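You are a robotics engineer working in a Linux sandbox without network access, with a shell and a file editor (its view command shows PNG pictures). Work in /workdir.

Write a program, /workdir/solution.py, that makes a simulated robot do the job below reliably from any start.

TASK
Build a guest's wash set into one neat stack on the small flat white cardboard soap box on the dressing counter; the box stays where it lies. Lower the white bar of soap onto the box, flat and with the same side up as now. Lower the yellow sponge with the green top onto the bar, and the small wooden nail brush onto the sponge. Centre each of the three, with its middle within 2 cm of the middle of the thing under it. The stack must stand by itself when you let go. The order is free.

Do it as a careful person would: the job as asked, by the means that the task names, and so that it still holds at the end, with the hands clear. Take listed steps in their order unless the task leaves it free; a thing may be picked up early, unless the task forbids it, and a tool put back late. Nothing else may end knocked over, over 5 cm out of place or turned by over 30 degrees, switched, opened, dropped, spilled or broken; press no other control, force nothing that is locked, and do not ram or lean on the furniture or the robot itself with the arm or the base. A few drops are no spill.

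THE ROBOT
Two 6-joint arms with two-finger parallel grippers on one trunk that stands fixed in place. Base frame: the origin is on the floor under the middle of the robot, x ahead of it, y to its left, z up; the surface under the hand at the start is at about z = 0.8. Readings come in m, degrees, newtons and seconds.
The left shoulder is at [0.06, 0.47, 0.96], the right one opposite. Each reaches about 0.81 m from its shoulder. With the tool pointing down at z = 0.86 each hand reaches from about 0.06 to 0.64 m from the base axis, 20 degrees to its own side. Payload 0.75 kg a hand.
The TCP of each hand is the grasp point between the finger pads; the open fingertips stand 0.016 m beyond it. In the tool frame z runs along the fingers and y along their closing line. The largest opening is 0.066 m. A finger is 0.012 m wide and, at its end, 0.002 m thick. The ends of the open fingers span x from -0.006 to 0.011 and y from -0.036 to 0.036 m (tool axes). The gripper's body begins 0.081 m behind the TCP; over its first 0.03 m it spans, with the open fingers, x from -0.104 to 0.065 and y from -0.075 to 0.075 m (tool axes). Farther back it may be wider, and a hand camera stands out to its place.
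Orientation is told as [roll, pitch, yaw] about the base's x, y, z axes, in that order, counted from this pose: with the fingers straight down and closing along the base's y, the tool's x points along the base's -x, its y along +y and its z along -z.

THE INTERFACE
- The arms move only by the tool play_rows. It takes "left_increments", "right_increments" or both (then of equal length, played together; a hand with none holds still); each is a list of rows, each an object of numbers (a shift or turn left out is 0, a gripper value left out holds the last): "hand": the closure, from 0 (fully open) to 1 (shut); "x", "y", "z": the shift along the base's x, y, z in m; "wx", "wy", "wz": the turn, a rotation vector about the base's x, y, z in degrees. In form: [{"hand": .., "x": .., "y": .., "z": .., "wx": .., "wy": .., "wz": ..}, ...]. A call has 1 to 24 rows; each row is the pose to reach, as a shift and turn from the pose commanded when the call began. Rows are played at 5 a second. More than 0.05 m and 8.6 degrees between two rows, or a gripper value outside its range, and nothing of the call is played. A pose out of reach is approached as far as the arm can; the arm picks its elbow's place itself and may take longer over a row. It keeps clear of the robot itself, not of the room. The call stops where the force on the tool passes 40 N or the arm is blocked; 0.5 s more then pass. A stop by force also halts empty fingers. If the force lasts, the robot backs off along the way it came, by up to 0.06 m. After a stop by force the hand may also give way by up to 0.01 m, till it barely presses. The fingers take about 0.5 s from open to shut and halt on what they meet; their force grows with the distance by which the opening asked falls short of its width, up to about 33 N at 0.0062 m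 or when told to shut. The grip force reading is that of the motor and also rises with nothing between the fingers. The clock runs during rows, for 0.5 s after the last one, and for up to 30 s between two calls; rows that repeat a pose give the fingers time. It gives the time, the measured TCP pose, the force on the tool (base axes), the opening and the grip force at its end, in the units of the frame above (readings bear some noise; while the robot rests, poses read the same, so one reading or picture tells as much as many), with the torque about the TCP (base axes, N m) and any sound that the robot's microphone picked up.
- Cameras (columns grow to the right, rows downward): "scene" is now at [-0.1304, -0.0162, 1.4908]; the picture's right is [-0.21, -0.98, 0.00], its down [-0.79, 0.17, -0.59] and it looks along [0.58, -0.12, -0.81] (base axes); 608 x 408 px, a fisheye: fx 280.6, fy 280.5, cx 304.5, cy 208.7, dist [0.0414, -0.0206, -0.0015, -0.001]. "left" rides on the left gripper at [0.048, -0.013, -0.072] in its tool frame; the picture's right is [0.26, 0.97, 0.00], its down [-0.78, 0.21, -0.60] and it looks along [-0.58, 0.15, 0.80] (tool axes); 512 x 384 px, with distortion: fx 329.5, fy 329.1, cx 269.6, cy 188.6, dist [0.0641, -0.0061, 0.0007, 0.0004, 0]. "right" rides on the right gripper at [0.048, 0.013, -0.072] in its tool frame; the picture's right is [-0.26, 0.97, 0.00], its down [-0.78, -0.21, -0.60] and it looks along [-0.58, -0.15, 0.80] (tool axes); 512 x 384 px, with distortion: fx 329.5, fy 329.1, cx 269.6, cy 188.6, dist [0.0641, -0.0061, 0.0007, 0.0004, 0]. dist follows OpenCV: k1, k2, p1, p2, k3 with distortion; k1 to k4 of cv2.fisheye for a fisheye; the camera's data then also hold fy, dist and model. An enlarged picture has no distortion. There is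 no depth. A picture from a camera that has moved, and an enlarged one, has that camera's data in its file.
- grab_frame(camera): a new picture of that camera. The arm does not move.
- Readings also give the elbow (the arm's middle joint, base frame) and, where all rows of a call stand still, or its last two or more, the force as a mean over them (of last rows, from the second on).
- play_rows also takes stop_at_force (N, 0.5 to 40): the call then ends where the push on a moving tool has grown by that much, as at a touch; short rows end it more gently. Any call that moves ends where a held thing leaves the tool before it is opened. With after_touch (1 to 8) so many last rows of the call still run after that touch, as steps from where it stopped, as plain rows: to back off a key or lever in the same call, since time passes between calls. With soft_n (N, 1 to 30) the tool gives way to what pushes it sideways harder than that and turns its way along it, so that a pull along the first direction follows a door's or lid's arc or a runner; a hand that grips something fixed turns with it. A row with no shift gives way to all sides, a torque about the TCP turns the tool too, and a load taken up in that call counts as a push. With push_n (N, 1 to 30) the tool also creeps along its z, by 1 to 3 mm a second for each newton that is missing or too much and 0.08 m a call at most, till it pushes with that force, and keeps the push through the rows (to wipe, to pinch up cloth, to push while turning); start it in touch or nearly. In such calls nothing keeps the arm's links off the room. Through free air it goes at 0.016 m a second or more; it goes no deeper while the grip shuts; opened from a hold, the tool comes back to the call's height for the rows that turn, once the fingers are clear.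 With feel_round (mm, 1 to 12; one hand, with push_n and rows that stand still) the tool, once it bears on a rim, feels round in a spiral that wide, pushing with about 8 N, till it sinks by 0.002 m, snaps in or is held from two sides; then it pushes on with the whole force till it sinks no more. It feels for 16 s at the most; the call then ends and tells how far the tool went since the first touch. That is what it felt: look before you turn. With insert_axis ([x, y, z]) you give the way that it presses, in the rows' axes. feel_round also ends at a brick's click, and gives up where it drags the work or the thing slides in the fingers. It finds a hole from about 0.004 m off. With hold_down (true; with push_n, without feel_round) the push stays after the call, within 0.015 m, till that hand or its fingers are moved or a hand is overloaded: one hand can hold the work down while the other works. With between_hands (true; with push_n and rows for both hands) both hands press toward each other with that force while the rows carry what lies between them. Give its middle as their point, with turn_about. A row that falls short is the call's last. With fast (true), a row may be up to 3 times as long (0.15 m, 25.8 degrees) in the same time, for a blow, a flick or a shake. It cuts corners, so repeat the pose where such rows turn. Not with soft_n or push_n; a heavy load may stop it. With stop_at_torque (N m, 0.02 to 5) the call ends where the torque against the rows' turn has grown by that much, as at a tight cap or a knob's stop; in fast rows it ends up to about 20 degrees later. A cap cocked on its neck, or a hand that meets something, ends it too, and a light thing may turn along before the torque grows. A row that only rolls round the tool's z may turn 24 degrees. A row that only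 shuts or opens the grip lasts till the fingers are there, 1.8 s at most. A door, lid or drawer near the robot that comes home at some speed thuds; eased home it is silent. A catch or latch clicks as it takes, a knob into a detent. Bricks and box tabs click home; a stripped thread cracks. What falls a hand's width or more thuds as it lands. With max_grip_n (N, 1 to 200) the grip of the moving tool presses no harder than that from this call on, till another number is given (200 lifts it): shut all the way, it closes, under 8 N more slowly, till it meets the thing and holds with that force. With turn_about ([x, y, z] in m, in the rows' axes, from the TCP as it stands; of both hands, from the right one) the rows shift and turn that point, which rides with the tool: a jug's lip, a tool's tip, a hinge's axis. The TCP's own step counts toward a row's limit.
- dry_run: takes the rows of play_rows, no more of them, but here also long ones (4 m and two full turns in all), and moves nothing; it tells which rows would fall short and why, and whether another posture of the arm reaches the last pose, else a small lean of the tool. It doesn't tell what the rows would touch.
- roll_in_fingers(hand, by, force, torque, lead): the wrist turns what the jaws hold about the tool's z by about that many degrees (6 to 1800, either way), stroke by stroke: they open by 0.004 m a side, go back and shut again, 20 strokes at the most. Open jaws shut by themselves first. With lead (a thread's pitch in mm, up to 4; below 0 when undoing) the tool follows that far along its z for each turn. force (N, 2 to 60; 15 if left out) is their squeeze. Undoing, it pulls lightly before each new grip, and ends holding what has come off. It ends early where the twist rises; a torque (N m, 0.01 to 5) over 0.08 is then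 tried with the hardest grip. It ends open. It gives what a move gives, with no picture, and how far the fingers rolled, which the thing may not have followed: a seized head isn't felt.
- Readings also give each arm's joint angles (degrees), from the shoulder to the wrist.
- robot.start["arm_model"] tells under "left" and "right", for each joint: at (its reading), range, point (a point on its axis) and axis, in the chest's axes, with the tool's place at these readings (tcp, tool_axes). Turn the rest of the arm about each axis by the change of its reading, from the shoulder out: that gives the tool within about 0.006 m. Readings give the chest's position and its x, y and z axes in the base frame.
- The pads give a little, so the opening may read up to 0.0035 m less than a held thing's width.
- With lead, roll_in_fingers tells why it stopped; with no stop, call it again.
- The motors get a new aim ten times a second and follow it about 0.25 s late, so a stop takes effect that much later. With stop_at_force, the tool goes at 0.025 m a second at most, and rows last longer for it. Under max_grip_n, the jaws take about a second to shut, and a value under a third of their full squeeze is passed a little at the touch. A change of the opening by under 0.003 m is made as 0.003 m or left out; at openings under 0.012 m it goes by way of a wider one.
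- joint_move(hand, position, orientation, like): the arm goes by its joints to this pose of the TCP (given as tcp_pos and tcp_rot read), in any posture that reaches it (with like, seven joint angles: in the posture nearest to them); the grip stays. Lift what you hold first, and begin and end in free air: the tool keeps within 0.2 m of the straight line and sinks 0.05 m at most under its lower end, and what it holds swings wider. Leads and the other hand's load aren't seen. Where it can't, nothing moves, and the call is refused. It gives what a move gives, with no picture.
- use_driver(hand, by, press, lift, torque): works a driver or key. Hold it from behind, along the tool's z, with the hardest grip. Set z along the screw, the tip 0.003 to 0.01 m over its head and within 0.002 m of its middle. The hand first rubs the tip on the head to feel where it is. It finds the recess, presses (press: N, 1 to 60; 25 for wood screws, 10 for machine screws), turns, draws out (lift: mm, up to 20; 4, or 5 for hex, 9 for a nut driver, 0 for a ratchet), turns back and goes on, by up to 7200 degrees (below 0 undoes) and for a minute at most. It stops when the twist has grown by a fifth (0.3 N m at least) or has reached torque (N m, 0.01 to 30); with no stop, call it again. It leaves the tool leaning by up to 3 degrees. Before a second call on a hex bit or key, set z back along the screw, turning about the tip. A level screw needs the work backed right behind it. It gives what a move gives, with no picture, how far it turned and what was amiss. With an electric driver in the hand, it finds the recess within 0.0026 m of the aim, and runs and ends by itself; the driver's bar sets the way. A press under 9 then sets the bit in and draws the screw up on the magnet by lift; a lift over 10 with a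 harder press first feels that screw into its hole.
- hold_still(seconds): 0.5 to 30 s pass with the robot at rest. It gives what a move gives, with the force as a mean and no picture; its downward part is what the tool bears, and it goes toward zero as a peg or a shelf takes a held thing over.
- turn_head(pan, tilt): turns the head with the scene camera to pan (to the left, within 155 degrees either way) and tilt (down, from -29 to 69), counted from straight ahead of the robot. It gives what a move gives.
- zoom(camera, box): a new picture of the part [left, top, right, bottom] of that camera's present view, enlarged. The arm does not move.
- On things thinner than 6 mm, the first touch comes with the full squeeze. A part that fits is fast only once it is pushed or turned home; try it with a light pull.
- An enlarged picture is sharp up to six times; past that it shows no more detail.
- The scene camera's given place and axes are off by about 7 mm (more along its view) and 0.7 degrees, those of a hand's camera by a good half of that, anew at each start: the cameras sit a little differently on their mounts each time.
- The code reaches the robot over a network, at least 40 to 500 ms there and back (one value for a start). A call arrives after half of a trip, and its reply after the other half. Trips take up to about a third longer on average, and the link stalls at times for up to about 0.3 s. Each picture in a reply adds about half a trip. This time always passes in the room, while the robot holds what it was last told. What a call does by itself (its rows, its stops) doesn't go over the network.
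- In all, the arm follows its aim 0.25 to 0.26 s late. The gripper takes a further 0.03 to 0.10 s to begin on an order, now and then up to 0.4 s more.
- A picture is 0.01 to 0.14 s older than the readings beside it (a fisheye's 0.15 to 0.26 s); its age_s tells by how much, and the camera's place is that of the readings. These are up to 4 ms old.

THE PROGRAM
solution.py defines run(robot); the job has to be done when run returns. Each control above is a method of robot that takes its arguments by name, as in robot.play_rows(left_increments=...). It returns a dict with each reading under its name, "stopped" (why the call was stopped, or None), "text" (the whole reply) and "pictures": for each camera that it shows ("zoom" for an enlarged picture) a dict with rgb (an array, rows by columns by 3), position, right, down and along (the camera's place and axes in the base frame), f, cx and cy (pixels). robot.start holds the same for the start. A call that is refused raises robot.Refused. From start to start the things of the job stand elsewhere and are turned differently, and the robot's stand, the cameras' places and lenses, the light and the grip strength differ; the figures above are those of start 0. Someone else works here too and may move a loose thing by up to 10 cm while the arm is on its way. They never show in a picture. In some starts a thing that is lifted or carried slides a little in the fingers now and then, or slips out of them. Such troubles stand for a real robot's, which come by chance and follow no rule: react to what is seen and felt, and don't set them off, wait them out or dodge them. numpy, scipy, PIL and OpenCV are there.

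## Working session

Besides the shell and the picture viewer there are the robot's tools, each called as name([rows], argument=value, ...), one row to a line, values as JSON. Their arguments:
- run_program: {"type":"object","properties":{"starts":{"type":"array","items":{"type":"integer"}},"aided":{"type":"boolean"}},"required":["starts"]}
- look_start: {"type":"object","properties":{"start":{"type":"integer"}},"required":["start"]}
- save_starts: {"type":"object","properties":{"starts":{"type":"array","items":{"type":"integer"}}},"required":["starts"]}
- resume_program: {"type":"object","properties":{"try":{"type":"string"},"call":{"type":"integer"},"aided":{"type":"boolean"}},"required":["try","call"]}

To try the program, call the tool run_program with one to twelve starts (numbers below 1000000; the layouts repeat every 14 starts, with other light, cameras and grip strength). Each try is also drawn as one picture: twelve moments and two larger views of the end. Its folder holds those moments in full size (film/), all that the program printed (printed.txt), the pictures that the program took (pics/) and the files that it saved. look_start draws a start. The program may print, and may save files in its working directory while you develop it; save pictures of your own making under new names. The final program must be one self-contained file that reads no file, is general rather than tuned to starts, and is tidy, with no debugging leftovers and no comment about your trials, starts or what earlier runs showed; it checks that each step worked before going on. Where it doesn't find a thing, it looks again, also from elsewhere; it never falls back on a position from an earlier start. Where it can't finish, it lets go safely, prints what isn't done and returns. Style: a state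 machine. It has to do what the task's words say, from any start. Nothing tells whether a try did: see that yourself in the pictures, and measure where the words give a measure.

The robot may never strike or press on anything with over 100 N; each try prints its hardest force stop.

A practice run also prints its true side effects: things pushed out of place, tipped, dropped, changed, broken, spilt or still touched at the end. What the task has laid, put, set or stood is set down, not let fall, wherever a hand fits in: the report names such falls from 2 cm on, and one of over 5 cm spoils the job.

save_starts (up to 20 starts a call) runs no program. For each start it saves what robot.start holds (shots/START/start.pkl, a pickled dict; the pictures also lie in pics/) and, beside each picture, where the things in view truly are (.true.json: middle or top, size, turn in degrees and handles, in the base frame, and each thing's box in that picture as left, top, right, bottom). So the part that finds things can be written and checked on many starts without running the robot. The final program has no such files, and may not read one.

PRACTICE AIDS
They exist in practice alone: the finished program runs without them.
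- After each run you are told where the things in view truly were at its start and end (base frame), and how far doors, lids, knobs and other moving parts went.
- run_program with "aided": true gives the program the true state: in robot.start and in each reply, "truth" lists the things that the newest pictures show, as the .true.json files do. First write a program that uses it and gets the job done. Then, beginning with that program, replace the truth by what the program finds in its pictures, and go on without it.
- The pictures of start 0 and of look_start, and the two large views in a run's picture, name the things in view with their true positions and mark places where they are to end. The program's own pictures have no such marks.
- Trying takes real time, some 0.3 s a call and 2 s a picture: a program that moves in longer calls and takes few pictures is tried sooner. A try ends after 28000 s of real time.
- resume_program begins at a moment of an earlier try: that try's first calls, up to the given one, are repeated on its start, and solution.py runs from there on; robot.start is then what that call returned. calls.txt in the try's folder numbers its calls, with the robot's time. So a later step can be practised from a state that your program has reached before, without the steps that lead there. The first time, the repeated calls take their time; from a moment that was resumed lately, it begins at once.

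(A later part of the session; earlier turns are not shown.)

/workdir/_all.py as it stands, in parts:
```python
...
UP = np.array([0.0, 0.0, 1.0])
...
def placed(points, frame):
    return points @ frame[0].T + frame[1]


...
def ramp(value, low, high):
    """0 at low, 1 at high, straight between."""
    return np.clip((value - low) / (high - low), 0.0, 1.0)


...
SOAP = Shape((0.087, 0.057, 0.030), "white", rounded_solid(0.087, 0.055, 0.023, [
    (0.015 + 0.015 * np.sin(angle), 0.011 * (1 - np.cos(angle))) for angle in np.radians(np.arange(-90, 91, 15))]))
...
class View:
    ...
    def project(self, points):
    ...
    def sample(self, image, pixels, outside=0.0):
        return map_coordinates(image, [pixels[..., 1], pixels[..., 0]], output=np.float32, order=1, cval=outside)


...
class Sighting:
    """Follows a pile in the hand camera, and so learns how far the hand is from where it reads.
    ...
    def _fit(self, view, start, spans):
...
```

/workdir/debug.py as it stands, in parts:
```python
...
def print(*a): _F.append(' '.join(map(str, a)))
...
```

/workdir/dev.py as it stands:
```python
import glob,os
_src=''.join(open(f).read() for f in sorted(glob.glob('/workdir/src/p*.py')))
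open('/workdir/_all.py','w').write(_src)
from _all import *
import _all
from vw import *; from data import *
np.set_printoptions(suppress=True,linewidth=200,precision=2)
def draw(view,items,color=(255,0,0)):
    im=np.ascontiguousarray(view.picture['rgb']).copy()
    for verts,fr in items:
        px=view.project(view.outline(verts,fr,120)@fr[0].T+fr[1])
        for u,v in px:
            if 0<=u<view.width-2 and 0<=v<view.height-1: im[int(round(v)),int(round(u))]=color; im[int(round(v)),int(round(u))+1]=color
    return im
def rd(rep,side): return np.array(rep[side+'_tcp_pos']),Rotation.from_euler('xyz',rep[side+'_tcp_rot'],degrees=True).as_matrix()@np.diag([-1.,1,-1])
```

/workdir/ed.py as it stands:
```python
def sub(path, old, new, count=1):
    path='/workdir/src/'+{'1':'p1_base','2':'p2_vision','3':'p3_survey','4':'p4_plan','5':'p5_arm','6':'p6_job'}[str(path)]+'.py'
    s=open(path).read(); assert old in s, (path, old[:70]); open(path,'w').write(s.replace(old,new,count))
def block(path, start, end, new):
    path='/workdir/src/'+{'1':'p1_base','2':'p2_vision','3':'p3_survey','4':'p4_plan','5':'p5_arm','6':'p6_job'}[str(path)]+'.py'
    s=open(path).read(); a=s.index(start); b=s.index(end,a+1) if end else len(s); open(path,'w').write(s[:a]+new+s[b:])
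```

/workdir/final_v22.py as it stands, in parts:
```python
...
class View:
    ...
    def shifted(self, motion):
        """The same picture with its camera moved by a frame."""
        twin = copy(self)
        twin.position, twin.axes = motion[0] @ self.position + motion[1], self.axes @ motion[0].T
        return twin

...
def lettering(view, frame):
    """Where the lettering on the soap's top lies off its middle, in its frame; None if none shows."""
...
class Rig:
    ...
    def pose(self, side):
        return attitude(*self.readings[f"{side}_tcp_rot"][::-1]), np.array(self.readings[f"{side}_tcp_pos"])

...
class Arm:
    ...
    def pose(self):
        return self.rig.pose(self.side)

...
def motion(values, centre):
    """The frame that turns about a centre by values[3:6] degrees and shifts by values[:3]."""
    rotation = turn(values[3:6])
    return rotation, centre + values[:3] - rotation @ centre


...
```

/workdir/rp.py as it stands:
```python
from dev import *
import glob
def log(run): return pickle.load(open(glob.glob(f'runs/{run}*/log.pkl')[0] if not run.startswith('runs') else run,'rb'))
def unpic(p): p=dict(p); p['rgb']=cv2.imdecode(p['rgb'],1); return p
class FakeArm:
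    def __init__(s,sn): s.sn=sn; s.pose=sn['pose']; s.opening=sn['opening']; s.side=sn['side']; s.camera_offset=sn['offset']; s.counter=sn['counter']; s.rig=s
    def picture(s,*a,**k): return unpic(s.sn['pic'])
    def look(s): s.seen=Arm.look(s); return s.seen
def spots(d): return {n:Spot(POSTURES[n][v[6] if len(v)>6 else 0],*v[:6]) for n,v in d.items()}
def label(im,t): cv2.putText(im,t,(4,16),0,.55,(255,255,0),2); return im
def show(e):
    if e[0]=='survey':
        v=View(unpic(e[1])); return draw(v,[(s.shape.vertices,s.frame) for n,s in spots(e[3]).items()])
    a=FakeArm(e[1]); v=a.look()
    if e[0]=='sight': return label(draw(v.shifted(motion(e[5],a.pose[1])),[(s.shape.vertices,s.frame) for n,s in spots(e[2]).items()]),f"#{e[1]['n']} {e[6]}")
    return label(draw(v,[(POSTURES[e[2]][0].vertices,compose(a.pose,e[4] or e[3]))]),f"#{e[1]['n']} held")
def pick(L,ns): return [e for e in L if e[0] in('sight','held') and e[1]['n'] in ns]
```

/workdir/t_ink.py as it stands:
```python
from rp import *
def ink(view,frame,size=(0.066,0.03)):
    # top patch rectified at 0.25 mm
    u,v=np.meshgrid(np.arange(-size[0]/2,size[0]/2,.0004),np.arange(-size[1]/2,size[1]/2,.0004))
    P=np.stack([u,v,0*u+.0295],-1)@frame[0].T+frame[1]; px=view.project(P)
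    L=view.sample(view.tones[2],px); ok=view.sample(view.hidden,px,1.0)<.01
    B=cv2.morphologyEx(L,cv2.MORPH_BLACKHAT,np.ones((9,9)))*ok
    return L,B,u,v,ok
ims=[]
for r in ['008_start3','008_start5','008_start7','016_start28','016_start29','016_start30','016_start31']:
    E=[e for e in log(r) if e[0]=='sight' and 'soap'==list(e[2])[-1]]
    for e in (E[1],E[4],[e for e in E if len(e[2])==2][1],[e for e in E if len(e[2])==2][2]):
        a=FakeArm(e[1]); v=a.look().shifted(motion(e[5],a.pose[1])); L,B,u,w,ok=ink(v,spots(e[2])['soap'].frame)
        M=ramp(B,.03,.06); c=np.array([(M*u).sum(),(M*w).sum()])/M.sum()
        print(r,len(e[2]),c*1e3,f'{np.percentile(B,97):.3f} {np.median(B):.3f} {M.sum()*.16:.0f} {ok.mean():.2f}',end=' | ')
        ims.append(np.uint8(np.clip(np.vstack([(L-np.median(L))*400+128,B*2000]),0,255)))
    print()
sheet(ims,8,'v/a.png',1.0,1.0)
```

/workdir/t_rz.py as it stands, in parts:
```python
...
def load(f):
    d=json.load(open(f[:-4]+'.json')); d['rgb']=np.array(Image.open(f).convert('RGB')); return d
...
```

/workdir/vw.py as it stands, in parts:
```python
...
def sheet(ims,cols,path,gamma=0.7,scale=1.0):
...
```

View /workdir/v/a.png

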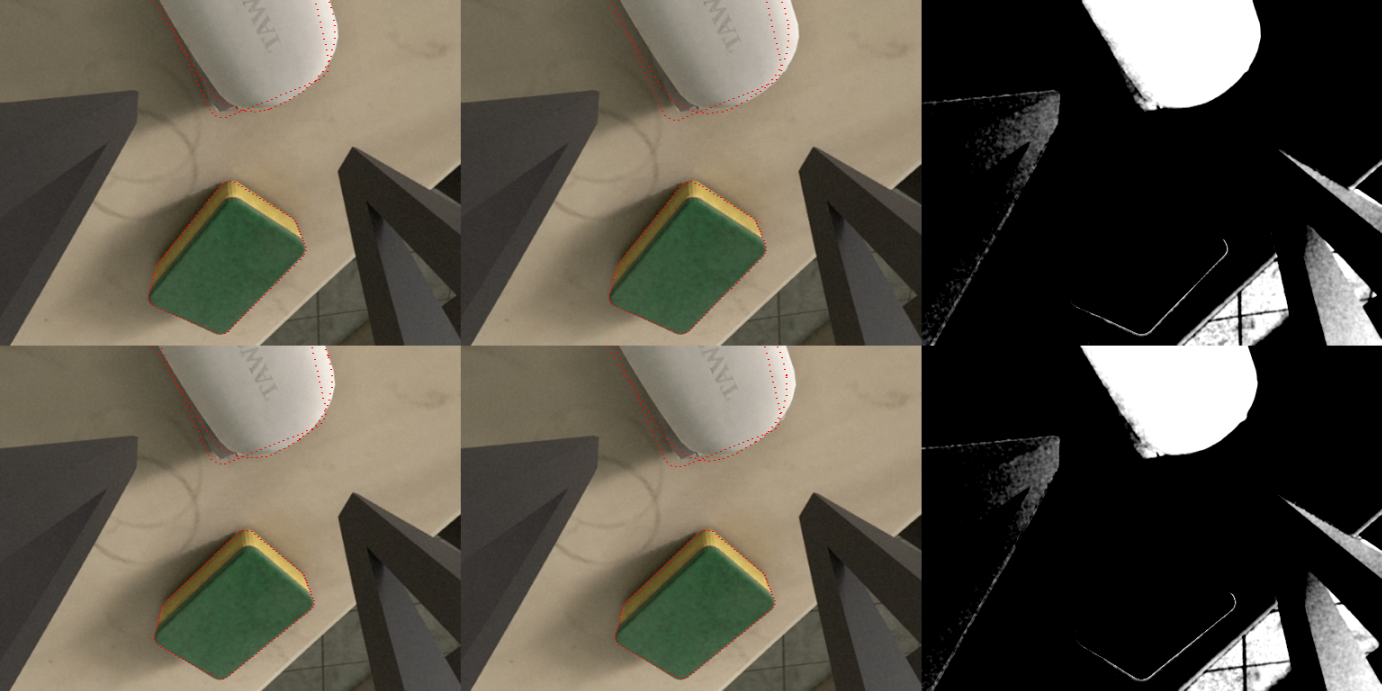

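```bash
cd /workdir && cat > t_dbg.py <<'E'
from rp import *
import sys,_all
L=log('029_start74'); ims=[]
l0=_all.lettering
def l1(view,frame):
    cell=0.0004
    points = np.stack(np.broadcast_arrays(np.arange(-0.032, 0.032, cell)[:, None], np.arange(-0.014, 0.014, cell), 0.0), axis=-1)
    pixels = view.project(placed(points + UP * SOAP.size[2], frame))
    clear = minimum_filter(view.sample(view.hidden, pixels, outside=1.0) < 0.01, 9)
    t=view.sample(view.tones[2], pixels)
    ink = cv2.morphologyEx(t, cv2.MORPH_BLACKHAT, np.ones((9, 9)))
    ink = ramp(ink, 0.035, 0.06) * clear
    r=l0(view,frame); print(r if r is None else r*1e3, clear.mean())
    ims.append(cv2.resize(np.uint8(np.dstack([np.hstack([ramp(t,-.5,.5),ink,clear])]*3)*255),None,fx=2,fy=2))
    return r
_all.lettering=l1
for n in (363,365,367,369,531,238):
    e=[e for e in L if e[0]=='sight' and e[1]['n']==n][0]
    ar=FakeArm(e[1]); ar.usual_error=np.zeros(6); ar.tilt_spread=2
    th=spots(e[3]); s=Sighting(ar,{n:th[n] for n in e[2]},th); s.error,s.covariance,s.drift=e[4][:3]
    if n==363: s.error=e[5]
    s.covariance=s.covariance+np.diag(s.drift**2); v=ar.look()
    s._fit(v,s.error,(14,8))
sheet(ims,3,'v/a.png',gamma=1,scale=0.9)
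E
python t_dbg.py
```

```text
[-2.53  1.87  0.  ] 1.0
[-0.88  1.3   0.  ] 1.0
[-0.91  1.54  0.  ] 0.9909821428571428
[-0.    4.81  0.  ] 0.40589285714285717
[-0.   4.4  0. ] 0.4307142857142857
[ 0.  -4.6  0. ] 0.4275
```

View /workdir/v/a.png

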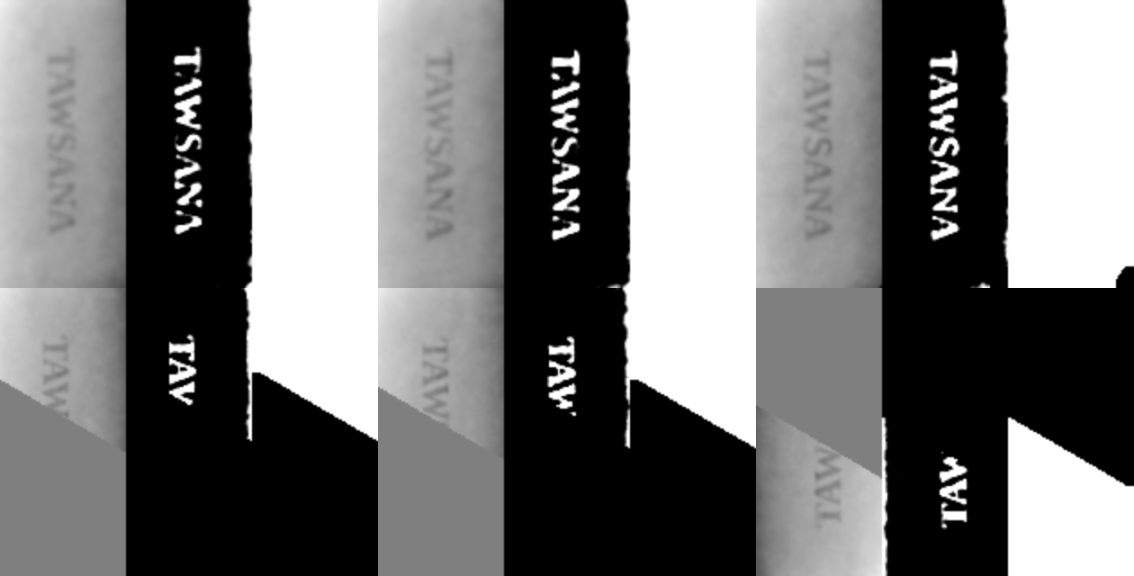

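```bash
cd /workdir && cat t_let.py; python - <<'E'
from ed import *
sub(2,'''    points = np.stack(np.broadcast_arrays(np.arange(-0.032, 0.032, cell)[:, None],
                                          np.arange(-0.014, 0.014, cell), 0.0), axis=-1)
    pixels = view.project(placed(points + UP * SOAP.size[2], frame))
    clear = minimum_filter(view.sample(view.hidden, pixels, outside=1.0) < 0.01, 9)
    ink = cv2.morphologyEx(view.sample(view.tones[2], pixels), cv2.MORPH_BLACKHAT, np.ones((9, 9)))
    ink = ramp(ink, 0.035, 0.06) * clear
''','''    points = np.stack(np.broadcast_arrays(np.arange(-0.033, 0.033, cell)[:, None],
                                          np.arange(-0.015, 0.015, cell), 0.0), axis=-1)
    pixels = view.project(placed(points + UP * SOAP.size[2], frame))
    clear = view.sample(view.hidden, pixels, outside=1.0) < 0.01
    ink = cv2.morphologyEx(view.sample(view.tones[2], pixels), cv2.MORPH_BLACKHAT, np.ones((9, 9)))
    ink = ramp(ink, 0.035, 0.06) * minimum_filter(clear, 9, mode="constant")
''')
E
cat > t_let2.py <<'E'
from rp import *
import sys,importlib.util
import final_v22 as old
rows=[]
for f in sorted(sum([glob.glob(f'runs/{p}*/log.pkl') for p in sys.argv[1:]],[])):
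    try: L=pickle.load(open(f,'rb'))
    except Exception: continue
    S=[e for e in L if e[0]=='sight']
    for k,e in enumerate(S):
        if len(e)<7 or list(e[2])!=['soap'] or k<3 or S[k-3][4][3]!='find' or list(S[k-3][2])!=['soap'] or not e[6] or e[6][0]<0.5 or e[4][3]!='follow': continue
        ar=FakeArm(e[1]); v=ar.look().shifted(motion(e[5],ar.pose[1])); fr=spots(e[2])['soap'].frame
        a,b=old.lettering(v,fr),lettering(v,fr); T=e[1]['truth'].get('soap',[0,0,-1])
        g=lambda a:'None' if a is None else '(%.1f,%.1f)'%tuple(a[:2]*1e3)
        rows.append((T[2],a,b))
        if (a is None)!=(b is None) or b is None or T[2]>3 or np.linalg.norm(b*[.5,1,0])>.0013 or np.linalg.norm(a*[.5,1,0])>.0016: print(f[5:-8],e[1]['n'],'tilt',T[2],g(a),g(b))
fl=[r for r in rows if 0<=r[0]<=3 and r[1] is not None and r[2] is not None]
print(len(rows),len(fl),'old',np.percentile(np.abs([r[1][:2] for r in fl]),[50,90,100],axis=0).T*1e3,'new',np.percentile(np.abs([r[2][:2] for r in fl]),[50,90,100],axis=0).T*1e3)
E
python t_let2.py 01 02 2>&1 | tail -70
```

```text
from rp import *
import sys
for r in sys.argv[1:]:
  for f in sorted(glob.glob(f'runs/{r}*/log.pkl')):
    out=[];last=0;t=None
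    for e in log(f):
        if e[0]=='sight' and list(e[2])==['soap']:
            if e[4][3]=='find' and out: print(f[5:-8],'tilt',t,' '.join(out)); out=[]
            a=FakeArm(e[1]); v=a.look().shifted(motion(e[5],a.pose[1])); t=e[1]['truth']['soap'][2]
            o=lettering(v,Spot(*e[2]['soap']).frame); out.append('-' if o is None else '%.1f'%(o[1]*1e3))
    print(f[5:-8],'tilt',t,' '.join(out))
017_start33 93 tilt 0 (3.3,-0.9) (-0.6,-0.2)
017_start34 60 tilt 11 (-0.8,2.7) (-0.2,3.3)
017_start34 141 tilt 11 (-1.6,-3.1) (-2.1,-3.1)
017_start36 89 tilt 0 (4.8,-0.1) (-0.7,0.4)
017_start38 177 tilt 11 (1.7,-3.0) (0.5,-3.3)
017_start38 254 tilt 11 (2.4,-2.4) (-0.9,-2.8)
020_start33 100 tilt 0 (3.9,-0.8) (-0.9,-0.2)
020_start33 316 tilt 48 (-3.5,1.5) (-1.9,-1.2)
020_start33 318 tilt 48 (-5.3,1.6) (-2.6,-1.3)
020_start33 320 tilt 48 (-2.6,1.0) (-1.6,-2.2)
020_start33 434 tilt 48 (0.3,-2.6) (-2.2,1.6)
020_start33 436 tilt 48 (1.0,-2.5) (-2.7,1.0)
020_start37 128 tilt 0 (3.7,-0.2) (-0.5,0.5)
024_start45 96 tilt 0 (3.6,0.4) (0.6,0.5)
024_start47 96 tilt 0 (3.4,-0.9) (-0.7,-0.3)
025_start48 139 tilt 0 (3.6,-0.7) (-1.5,-0.0)
025_start51 102 tilt 0 (3.3,-0.4) (-1.3,0.2)
028_start87 20 tilt 0 (3.4,-0.1) (0.6,-0.7)
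028_start87 142 tilt 0 (3.7,0.5) (0.5,0.8)
028_start87 198 tilt 11 (5.1,-2.3) (0.1,-2.4)
029_start64 102 tilt 0 (4.4,-1.0) (-1.0,-0.1)
029_start74 671 tilt 0 (1.5,-2.7) (1.8,0.7)
91 81 old [[0.77 3.37 4.84]
 [0.33 0.78 2.69]] new [[0.5  1.18 2.1 ]
 [0.38 0.8  1.03]]
```

```bash
cd /workdir && grep -l 'upside down' runs/*/log.txt | tr '\n' ' '; sed -i 's/or k<3 or S\[k-3\]\[4\]\[3\]!=.find. or list(S\[k-3\]\[2\])!=\[.soap.\] //' t_let2.py; sed -i 's/if (a is None)!=(b is None) or b is None or .*: print/if (a is None)!=(b is None) or b is None: print/' t_let2.py; python t_let2.py 018 019 02 2>&1 | tail -50
```

```text
614 596 old [[0.78 3.29 7.85]
 [0.35 0.87 3.33]] new [[0.47 1.23 6.09]
 [0.43 0.81 1.82]]
```

```bash
cd /workdir && grep -l 'FLIP' runs/*/log.txt | tr '\n' ' '; echo; grep -l -i 'upside' runs/*/printed.txt exp*.py | tr '\n' ' '; echo; cat t_ink2.py | head -30; ls -la soap?.pkl; ls runs | cut -c1-3 | uniq | tr '\n' ' '
```

```text
exec(open('t_ink.py').read().split('ims=[]')[0])
import sys
for r in sys.argv[1:]:
    L=log(r); E=[e for e in L if e[0]=='sight' and tuple(e[2])==('box','soap')][-5:]
    Bs=[]
    for e in E:
        a=FakeArm(e[1]); v=a.look().shifted(motion(e[5],a.pose[1])); Bs.append(ink(v,spots(e[2])['soap'].frame))
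    _,B0,u,w,_=Bs[2]; M=ramp(B0,.03,.06); c=np.array([(M*u).sum(),(M*w).sum()])/M.sum()
    print(r,'ref',c*1e3,end=' ')
    for _,B,_,_,ok in Bs:
        ok=cv2.erode(np.uint8(ok),np.ones((11,11))); S=cv2.filter2D(np.float32(np.clip(B,0,.12)*ok),-1,np.float32(B0-B0.mean()),borderType=0)
        i,j=np.unravel_index(S.argmax(),S.shape); print(c*1e3+np.array([j-S.shape[1]//2,i-S.shape[0]//2])*.4,end=' ')
    print('yaw',spots(E[2][2])['soap'].yaw, 'true',E[2][1]['truth']['soap'][1])
    # chain
    calls={e[1]:e for e in L if e[0]=='call'}
    e=E[-1]; s=spots(e[2])['soap']; ea=e[5][:3]+(e[1]['truth']['soap'][0]-[0,0,.015]-s.point)
    P=[p for p in L if p[0]=='sight' and tuple(p[2])==('sponge',) and p[1]['n']>e[1]['n']][:12]
    P=[p for p in P if p[1]['n']<P[0][1]['n']+24][-1]; sp=spots(P[2])['sponge']; ep=P[5][:3]+(P[1]['truth']['sponge'][0]-[0,0,.016]-sp.point)
    print('   aim err',ea*1e3,e[5][3:],'pick err',ep*1e3,P[5][3:],'yaw err',wrap(e[1]['truth']['soap'][1]-s.yaw,180),wrap(P[1]['truth']['sponge'][1]-sp.yaw,180))
-rw-r--r-- 1 agent agent 3617 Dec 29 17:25 soapA.pkl
-rw-r--r-- 1 agent agent 3617 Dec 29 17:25 soapB.pkl
-rw-r--r-- 1 agent agent 3617 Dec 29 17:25 soapC.pkl
002 003 004 005 006 007 008 009 010 011 012 013 014 015 016 017 018 019 020 021 022 023 024 025 026 027 028 029 
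```

```bash
cd /workdir && for r in 018 019 021 023; do ls -d runs/${r}*; done | tr '\n' ' '; echo; for f in runs/018*/log.txt runs/019*/log.txt runs/021*/log.txt runs/023*/log.txt; do echo $f $(grep -c MOVE $f) $(grep -h -E 'tilt 1[0-9][0-9]|t1[0-9][0-9]\)' $f | wc -l); done; head -30 exp10.py
```

```text
runs/018_start31 runs/018_start34 runs/018_start36 runs/018_start39 runs/019_start35 runs/019_start36 runs/019_start39 runs/021_start25 runs/021_start26 runs/021_start35 runs/023_start37 
runs/018_start31/log.txt 0 0
runs/018_start34/log.txt 0 0
runs/018_start36/log.txt 0 0
runs/018_start39/log.txt 0 0
runs/019_start35/log.txt 0 0
runs/019_start36/log.txt 0 0
runs/019_start39/log.txt 0 0
runs/021_start25/log.txt 0 0
runs/021_start26/log.txt 0 6
runs/021_start35/log.txt 0 0
runs/023_start37/log.txt 24 0

def _exp(robot):
    job = Job(robot); arm = job.arms['left']
    rows = [dict(x=0.03 * k) for k in range(1, 16)] + [dict(x=0.45, y=0.03 * k) for k in range(1, 4)]
    def odd(r): _print({k: v for k, v in r.items() if k not in ('pictures', 'text') and not k.startswith(('right', 'chest', 'left_joint', 'left_elb', 'head'))}, '|', r['text'][:260])
    odd(robot.dry_run(left_increments=rows))
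    odd(robot.play_rows(left_increments=rows))
    odd(robot.play_rows(left_increments=[dict(x=-0.02), dict(x=-0.04), dict(x=-0.04)]))
_run = _exp
```

```bash
cd /workdir && cut -c1-170 runs/021_start26/log.txt | head -40; cat exp9.py | head -50
```

```text
 PREPARE #0 t 0.0
   cal left True [ 0.9 -2.9 -0.3]
   cal right True [-3.5 -4.5  0.2]
 SURVEY #7 t 10.6
   seen box(519,180,800,y60) soap(399,31,800,y2) sponge(394,179,800,y1) brush(414,-67,800,y-1) | true soap(415,26,815,y0,t0) box(533,174,817,y-120,t0) sponge(408,171,816,
   stack 
@ soap take 2.7 put 20.5 [-90. -70.   0.] [  0.4   9.1  78.5 145.4] low 811
 APPROACH #9 t 12.2
   #14 soap [0.86] t [-16.1   2.3   3.5] w [-2.9 -0.3  0.3] z 945
   #16 soap [0.81] t [-18.8  -0.4   1.3] w [-2.7 -1.5  0.6] z 894
   #18 soap [0.91] t [-19.2  -1.7   0. ] w [-2.6 -1.8  1.5] z 874
   #20 soap [0.88] t [-19.   -1.8  -0.1] w [-2.6 -1.8  1.9] z 863
   #22 soap [0.86] t [-19.   -1.9  -0.2] w [-2.6 -1.8  2.2] z 863
   #24 soap [0.86] t [-18.8  -2.1  -0.4] w [-2.6 -1.8  2.3] z 861
   #26 soap [0.9] t [-18.9  -2.3  -0.1] w [-2.6 -1.8  2.3] z 850
   #28 soap [0.86] t [-18.9  -2.6   0.1] w [-2.6 -1.8  2.4] z 838
   #30 soap [0.89] t [-18.8  -3.1   0.3] w [-2.6 -1.8  2.4] z 829
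   #32 soap [0.77] t [-18.7  -3.3   0.1] w [-2.6 -1.8  2.6] z 822
 GRASP #32 t 39.5
   hand grasp #39 [ 1.1  0.6 -1.2] yaw 0 tilt 1 w 0.054
 above [ -4.   -0.7 118.7] [-88.2 -67.9  -7.2]
 borne True [-3.2 -0.8  8.9] [-71.5 -66.  -25.1] soap(452,334,844,y-130,t105) box(533,174,817,y-120,t0) sponge(408,171,816,y180,t+0) brush(429,-72,817,y0,t0)
 open soap(452,380,815,y-111,t169) box(533,174,817,y-120,t0) sponge(408,171,816,y180,t+0) brush(429,-72,817,y0,t0)
@ soap(452,380,815,y-111,t169) box(533,174,817,y-120,t0) sponge(408,171,816,y180,t+0) brush(429,-72,817,y0,t0)
@ brush take 4.1 put 20.5 [-105.  -72.   -0.] [  0.5   6.5  97.5 127.4] low 814
 APPROACH #133 t 166.7
   #137 brush [1.0, 0.63] t [-17.4   1.8   3.4] w [-2.5 -1.7  0.7] z 943
   #139 brush [1.0] t [-17.    0.6   3.4] w [-2.2 -1.6  0.6] z 897
   #141 brush [1.0] t [-17.5  -1.2   3.8] w [-1.6 -1.4  0.3] z 866
   #143 brush [1.0] t [-17.2  -1.    3.5] w [-1.6 -1.4  0.3] z 854
   #145 brush [1.0] t [-17.3  -1.1   3.5] w [-1.6 -1.4  0.3] z 853
   #147 brush [1.0] t [-17.6  -1.2   3.4] w [-1.6 -1.4  0.3] z 854
   #149 brush [1.0] t [-17.6  -1.2   3.6] w [-1.6 -1.4  0.2] z 855
   #151 brush [1.0] t [-17.6  -1.1   3.5] w [-1.6 -1.4  0.3] z 852
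   #153 brush [1.0] t [-17.5  -1.2   3.8] w [-1.6 -1.4  0.2] z 841
   #155 brush [0.99] t [-17.4  -1.4   4. ] w [-1.6 -1.4  0.2] z 829
   #157 brush [1.0] t [-17.7  -1.2   4.1] w [-1.6 -1.4  0.2] z 825
   #159 brush [0.98] t [-17.5  -1.3   3.9] w [-1.6 -1.4  0.1] z 819
 GRASP #159 t 194.7
   hand grasp #166 [ 0.4 -0.6  0.3] yaw 0 tilt 0 w 0.0348

def _exp(robot):
    job = Job(robot); job.prepare(); job.survey()
    arm = job.arm = job.arms['left']
    spot = job.things['sponge']; group = {'sponge': spot}
    obstacles = job.obstacles('sponge')
    def grip_pose(corner, lean, d, tips=0.007):
        sx, sy = corner; F = spot.frame[0]
        fwd = F @ np.array([sx, sy, 0]) / np.sqrt(2)
        axes = attitude(np.degrees(np.arctan2(fwd[1], fwd[0])), lean)
        return axes, spot.point + F @ [0.048 * sx, 0.033 * sy, tips] - fwd * d - axes @ [0.0085, 0, FINGERTIP]
    def cost(corner, lean):
        axes, p = grip_pose(corner, lean, 0.027)
        st, _, bend, twist = posture('left', axes, p + UP * 0.07)
        room = min(o.clearance(hand_points(0.066) @ axes.T + p) for o in obstacles[1:])
        return 10 * (st > 0.58) + 10 * (abs(twist) > 140) - min(room, 0.03) * 100 + st
    home = None
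    for k, (lean, d, q) in enumerate([(12, .027, 4), (20, .027, 4), (20, .027, 2), (20, .027, 7), (28, .027, 4), (20, .023, 4), (12, .029, 2), (12, .029, 7)]):
        corner = min(product((1, -1), repeat=2), key=lambda c: cost(c, lean))
        goal = grip_pose(corner, lean, d)
        s = Sighting(arm, group, job.others(group))
        job.settle_over(s, goal, 0.05)
        for h in (0.038, 0.028, 0.016, 0.007, 0.0, 0.0):
            g = s.reading(goal); arm.creep(g, min(0.0, g[1][2] + h - arm.pose[1][2])); s.update()
        miss = (s.true(arm.pose)[1] - goal[1]) @ attitude(angles_of(goal[0])[0]) * [-1e3, 1e3, -1e3]
        def rel(): return np.round((_T['sponge'][0] - arm.pose[1]) @ arm.pose[0] * 1e3 - r0, 0), _T['sponge'][2], round(wrap(_T['sponge'][1] - angles_of(arm.pose[0])[0] - y0, 180)), arm.opening
        r0 = (_T['sponge'][0] - arm.pose[1]) @ arm.pose[0] * 1e3; y0 = _T['sponge'][1] - angles_of(arm.pose[0])[0]; start = arm.pose
        if home is None: home = _T['sponge'][0].copy()
        print(f'  @@ lean {lean} d {d} q {q} corner {corner} cost {cost(corner, lean):.1f} miss {miss} conf {s.sure}')
        arm.set_opening(0.0, q); a = rel()
        try:
            arm.rise(0.05); b = rel(); arm.look(); _LOG.append(('pic', _snap(arm)))
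            c = arm.command; arm.glide((turn(UP * 30) @ c[0], c[1] + [-0.03, 0, 0]), 0.025); arm.glide(c, 0.025); arm.rig.call('hold_still', seconds=8)
            print('  @@   shut', *a, 'lifted', *b, 'swung', *rel())
        except Trouble as t: print('  @@ lost', t, a); continue
        g = (start[0], start[1])
        for _ in range(12):
            arm.creep(g, max(-0.012, min(0, start[1][2] - 0.001 - arm.pose[1][2])))
            if arm.pose[1][2] < start[1][2] + 0.0005: break
        c0 = _T['sponge'][0].copy(); arm.set_opening(FULL_OPENING); c1 = _T['sponge'][0].copy()
        arm.rise(0.04)
        print('  @@   opened', (c1 - c0) * 1e3, 'left', (_T['sponge'][0] - c1) * 1e3, 'from home', (_T['sponge'][0] - home) * 1e3)
_run = _exp
```

```bash
cd /workdir && grep -c 'OVERTURN' runs/*/log.txt | grep -v ':0'; grep -h -o 'soap([-0-9]*,[-0-9]*,[-0-9]*,y[-0-9]*,t[0-9]*)' runs/*/log.txt | grep -o 't[0-9]*)' | sort | uniq -c | sort -k1nr | head -30 | tr '\n' ' '; cat exp11.py | head -40
```

```text
    973 t0)     121 t11)      22 t1)      21 t48)      13 t2)       9 t3)       9 t4)       9 t5)       7 t6)       7 t8)       7 t9)       6 t7)       5 t169)       2 t15)       1 t10)       1 t105)       1 t13)       1 t17)       1 t18) 
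def _exp(robot):
    job = Job(robot); job.prepare(); job.survey()
    arm = job.arm = job.arms['left']
    off = job.things['sponge'].point - _T['sponge'][0]; home = job.things['sponge']
    job.pile = {'box': job.things['box']}
    rng = np.random.default_rng(int(abs(off[0]) * 1e6))
    V = VARIANTS * 2
    for k in rng.permutation(len(V)):
        lean, depth, tips, mode = V[k]
        c, y, _ = _T['sponge']; spot = job.things['sponge'] = Spot(c[0] + off[0], c[1] + off[1], COUNTER_Z, y)
        GRIPS['sponge'] = []
        for sign in (1, -1):
            axes = attitude(45 * sign, lean)
            p = np.array([0.048, 0.033 * sign, 0]) - depth * np.array([1, sign, 0]) / np.sqrt(2) - axes @ [0.0085, 0, FINGERTIP]
            GRIPS['sponge'].append(Grip(45 * sign, lean, tuple(p[:2]), tips, FULL_OPENING, 4, (0.005, 0.06), 0))
        costs, flips = job.planner.best_holds('sponge', [spot], obstacles_of(job.things, 'sponge'))
        i = 2 * int(np.argmin(costs[::2, 0] + rng.random(2))); grip = GRIPS['sponge'][i // 2]
        src = spot.moved(0, 0, flips[i, 0]); job.move = Move('sponge', 'left', grip, src, replace(home, yaw=src.yaw)); job.aimed = None; job.held = None
        out = f'@ {V[k]} yaw {angles_of(compose(src.frame, grip.frame)[0])[0]:.0f}'
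        try:
            job.approach()
            H = turn(UP * angles_of(arm.pose[0])[0]); c0, y0, _ = _T['sponge']; p0 = arm.pose; goal = compose(src.frame, grip.frame)
            job.held = compose(inverse(job.sighting.true(arm.pose)), src.frame)
            def rel():
                d = ((_T['sponge'][0] - arm.pose[1]) @ arm.pose[0] - (c0 - p0[1]) @ p0[0]) @ p0[0].T @ H * 1e3
                return f" | {d[0]:.0f},{d[1]:.0f},{d[2]:.0f} y{wrap(_T['sponge'][1] - y0 - angles_of(arm.pose[0])[0] + angles_of(p0[0])[0], 180):.0f} {_T['sponge'][2]} w{arm.opening * 1e3:.0f} f{job.rig.readings['left_grip_force']:.0f}"
            for m in mode:
                if m > 1: arm.set_opening(0.0, m)
                else: arm.set_opening(m, 200)
            out += rel(); arm.rise(0.03); arm.look(); _LOG.append(('pic', _snap(arm), 'sponge', job.held, 'x'))
            c = arm.command; arm.glide((turn(UP * 25) @ c[0], c[1] + [-0.03, 0.02, 0.01]), 0.025); arm.glide(raised(job.release_pose(), 0.04), 0.025); arm.rig.call('hold_still', seconds=6)
            out += rel(); job.lower(); c1 = _T['sponge'][0].copy(); arm.let_go(FULL_OPENING)
            d = (_T['sponge'][0] - c1) @ H * 1e3; out += f' | rel {d[0]:.0f},{d[1]:.0f}'
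            s = job.sighting
            if False:
                arm.rise(0.008); arm.creep(arm.pose, -0.008); lag = arm.pose[1][2] - arm.command[1][2]
                for _ in range(14):
                    arm.creep(arm.pose, -0.003)
                    if arm.pose[1][2] - arm.command[1][2] - lag > 0.012: break
```

```bash
cd /workdir && python - <<'E'
import glob,re
rows=[]
for f in sorted(glob.glob('runs/029*/log.txt')):
    ov=None;hand=''
    for l in open(f):
        if l.startswith('   overlap'): ov=float(l.split()[1])
        if l.startswith('   hand grasp'): w0=l.split()[-1]
        if l.startswith('   hand carry'): hand=l.split(None,3)[3].strip()
        if l.startswith(' @') and 'STACK' in l: rows.append((int(l.split()[1][1:]),ov,f[5:16],w0,hand,l.strip()[2:]))
for r in sorted(rows,key=lambda r:(r[0],r[1])):
    if r[0]>9: print(r[1],r[2][-2:],r[3],r[4],'|',r[5].replace('STACK ',''))
E
```

```text
0.89 74 0.0136 [-4.4 -2.2  1.5] yaw 1 tilt +5 w 0.0136 | F14 -45 w14 t+1 rel (-4,-0,-1) before (11,-0,32) after (6,-0,31) t+4 soap (1,-0,0)
0.9 74 0.0144 [-5.2 -3.   0.2] yaw 0 tilt +5 w 0.0144 | F14 -45 w14 t+3 rel (-1,-0,-3) before (10,-3,33) after (8,-3,30) t+5 soap (1,-0,0)
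0.92 55 0.0138 [ 8.8 -9.2  5.7] yaw 1 tilt +5 w 0.0131 | F14 -45 w13 t+4 rel (-13,2,-5) before (-1,3,34) after (-14,5,29) t+5 soap (0,0,0)
0.92 60 0.015 [-5.  -1.9  1.4] yaw 0 tilt +5 w 0.0144 | F14 -45 w15 t+3 rel (-2,-1,0) before (8,-1,31) after (6,-2,31) t+4 soap (0,0,0)
0.92 60 0.0146 [-3.2 -2.3 -0.9] yaw 0 tilt +4 w 0.016 | F14 -45 w14 t+3 rel (-1,-0,-1) before (7,-0,32) after (5,-1,31) t+3 soap (0,0,0)
0.92 64 0.0152 [ 0.4 -1.2  4.1] yaw 1 tilt +5 w 0.0152 | F14 45 w15 t+4 rel (-3,3,-3) before (4,3,33) after (1,6,30) t+7 soap (0,0,0)
0.93 55 0.0154 [ 6.  -9.6  7. ] yaw 3 tilt +3 w 0.0154 | F14 -45 w15 t+4 rel (-5,1,-2) before (3,1,33) after (-2,2,31) t+3 soap (0,0,0)
0.93 64 0.0154 [ 1.1 -2.7  3.3] yaw 4 tilt +4 w 0.0154 | F14 45 w15 t+4 rel (-3,25,16) before (3,3,34) after (-0,28,50) t+12 soap (0,0,0)
0.93 64 0.0152 [ 1.2 -1.9  4.8] yaw 1 tilt +4 w 0.0152 | F14 45 w15 t+4 rel (-2,2,-3) before (3,4,33) after (1,6,30) t+7 soap (0,0,0)
0.94 58 0.0156 [-9.7 -2.4 -0.2] yaw -1 tilt +2 w 0.0156 | F14 -45 w16 t+2 rel (-3,1,0) before (6,1,31) after (3,2,31) t+1 soap (1,1,0)
0.94 58 0.0154 [-13.8   4.7  -2.5] yaw -3 tilt +4 w 0.0148 | F14 -45 w15 t+2 rel (-4,3,-2) before (3,-1,33) after (-2,3,31) t+0 soap (0,0,0)
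0.95 60 0.0151 [-0.9  1.7 -7.6] yaw 5 tilt +3 w 0.0151 | F14 45 w15 t+2 rel (-4,-1,-1) before (3,-3,32) after (-1,-4,31) t+3 soap (0,0,0)
0.95 67 0.0163 [-1.8  6.5 -6.5] yaw 1 tilt +3 w 0.0163 | F14 45 w16 t+5 rel (-8,-5,-3) before (6,2,34) after (-2,-4,31) t+4 soap (0,0,0)
0.95 67 0.0158 [-2.2  7.8 -8.3] yaw 1 tilt +3 w 0.0158 | F14 45 w16 t+5 rel (-6,-1,-5) before (6,2,36) after (1,1,31) t+1 soap (0,0,0)
0.97 58 0.0156 [-10.6   3.1  -4.3] yaw -7 tilt +2 w 0.0156 | F14 -45 w16 t+3 rel (-4,0,-4) before (-0,2,35) after (-4,2,31) t+0 soap (0,0,0)
0.97 67 0.0088 [ 6.6 -0.5 -1.1] yaw -2 tilt +2 w 0.0088 | F14 45 w9 t+2 rel (-11,-6,-4) before (-1,-2,33) after (-13,-8,29) t+5 soap (0,0,0)
0.84 64 0.0064 [7.5 2.1 3.5] yaw -9 tilt +4 w 0.0062 | F22 45 w6 t+4 rel (-2,1,-3) before (-3,7,34) after (-5,8,31) t+6 soap (0,0,0)
0.87 55 0.0113 [ 4.7 -6.8  9. ] yaw -1 tilt +7 w 0.0113 | F22 -45 w11 t+4 rel (-5,2,-1) before (2,3,32) after (-3,5,31) t+4 soap (0,0,0)
0.88 74 0.0116 [-5.9 -0.5  4.3] yaw 4 tilt +6 w 0.0116 | F22 -45 w12 t+5 rel (-4,1,-1) before (9,-1,32) after (5,0,31) t+3 soap (0,0,0)
0.89 64 0.0101 [ 3.1 -3.4  7.8] yaw 6 tilt +5 w 0.0095 | F22 45 w10 t+5 rel (-8,-3,-2) before (1,6,33) after (-8,3,31) t+0 soap (0,1,0)
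0.9 60 0.0117 [-4.3 -2.   3.8] yaw 5 tilt +8 w 0.0112 | F22 -45 w11 t+4 rel (-3,1,-1) before (4,-0,32) after (2,1,31) t+0 soap (0,0,0)
0.92 55 0.0126 [ 6.2 -8.3  7.5] yaw -3 tilt +5 w 0.0124 | F22 -45 w12 t+4 rel (-4,0,-2) before (1,5,32) after (-3,5,30) t+5 soap (0,0,0)
0.92 58 0.0106 [-11.7   5.6  -4.3] yaw -6 tilt +5 w 0.0106 | F22 -45 w11 t+2 rel (-4,0,-4) before (1,3,35) after (-2,3,31) t+0 soap (0,0,0)
0.92 60 0.0122 [-5.9 -1.5  2. ] yaw 0 tilt +4 w 0.0122 | F22 -45 w12 t+3 rel (-4,1,0) before (7,1,31) after (2,2,31) t+0 soap (1,-0,0)
0.94 58 0.0127 [-13.2   3.8  -5.3] yaw 1 tilt +3 w 0.0125 | F22 -45 w12 t+3 rel (-5,1,-4) before (3,1,35) after (-2,1,31) t+0 soap (0,0,0)
0.94 67 0.0123 [-1.1  4.9 -7.8] yaw 6 tilt +3 w 0.0119 | F22 45 w12 t+3 rel (-4,0,-4) before (5,1,35) after (1,2,31) t+0 soap (0,0,0)
0.94 67 0.013 [-1.9  4.4 -6.7] yaw 3 tilt +3 w 0.0123 | F22 45 w12 t+3 rel (-6,-1,-5) before (6,1,36) after (0,0,31) t+1 soap (0,0,0)
```

```bash
cd /workdir && ls runs/027_start74; cat runs/027_start74/printed.txt | cut -c1-300
```

```text
calls.txt
film
film.png
pics
printed.txt
solution.py
CARRY: a move was stopped: stopped in row 12 (left hand): the held thing left the tool; the commanded pose is now the measured one
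GRASP: the sponge slides in the fingers
AIM: the soap has moved
The stack stands.
```

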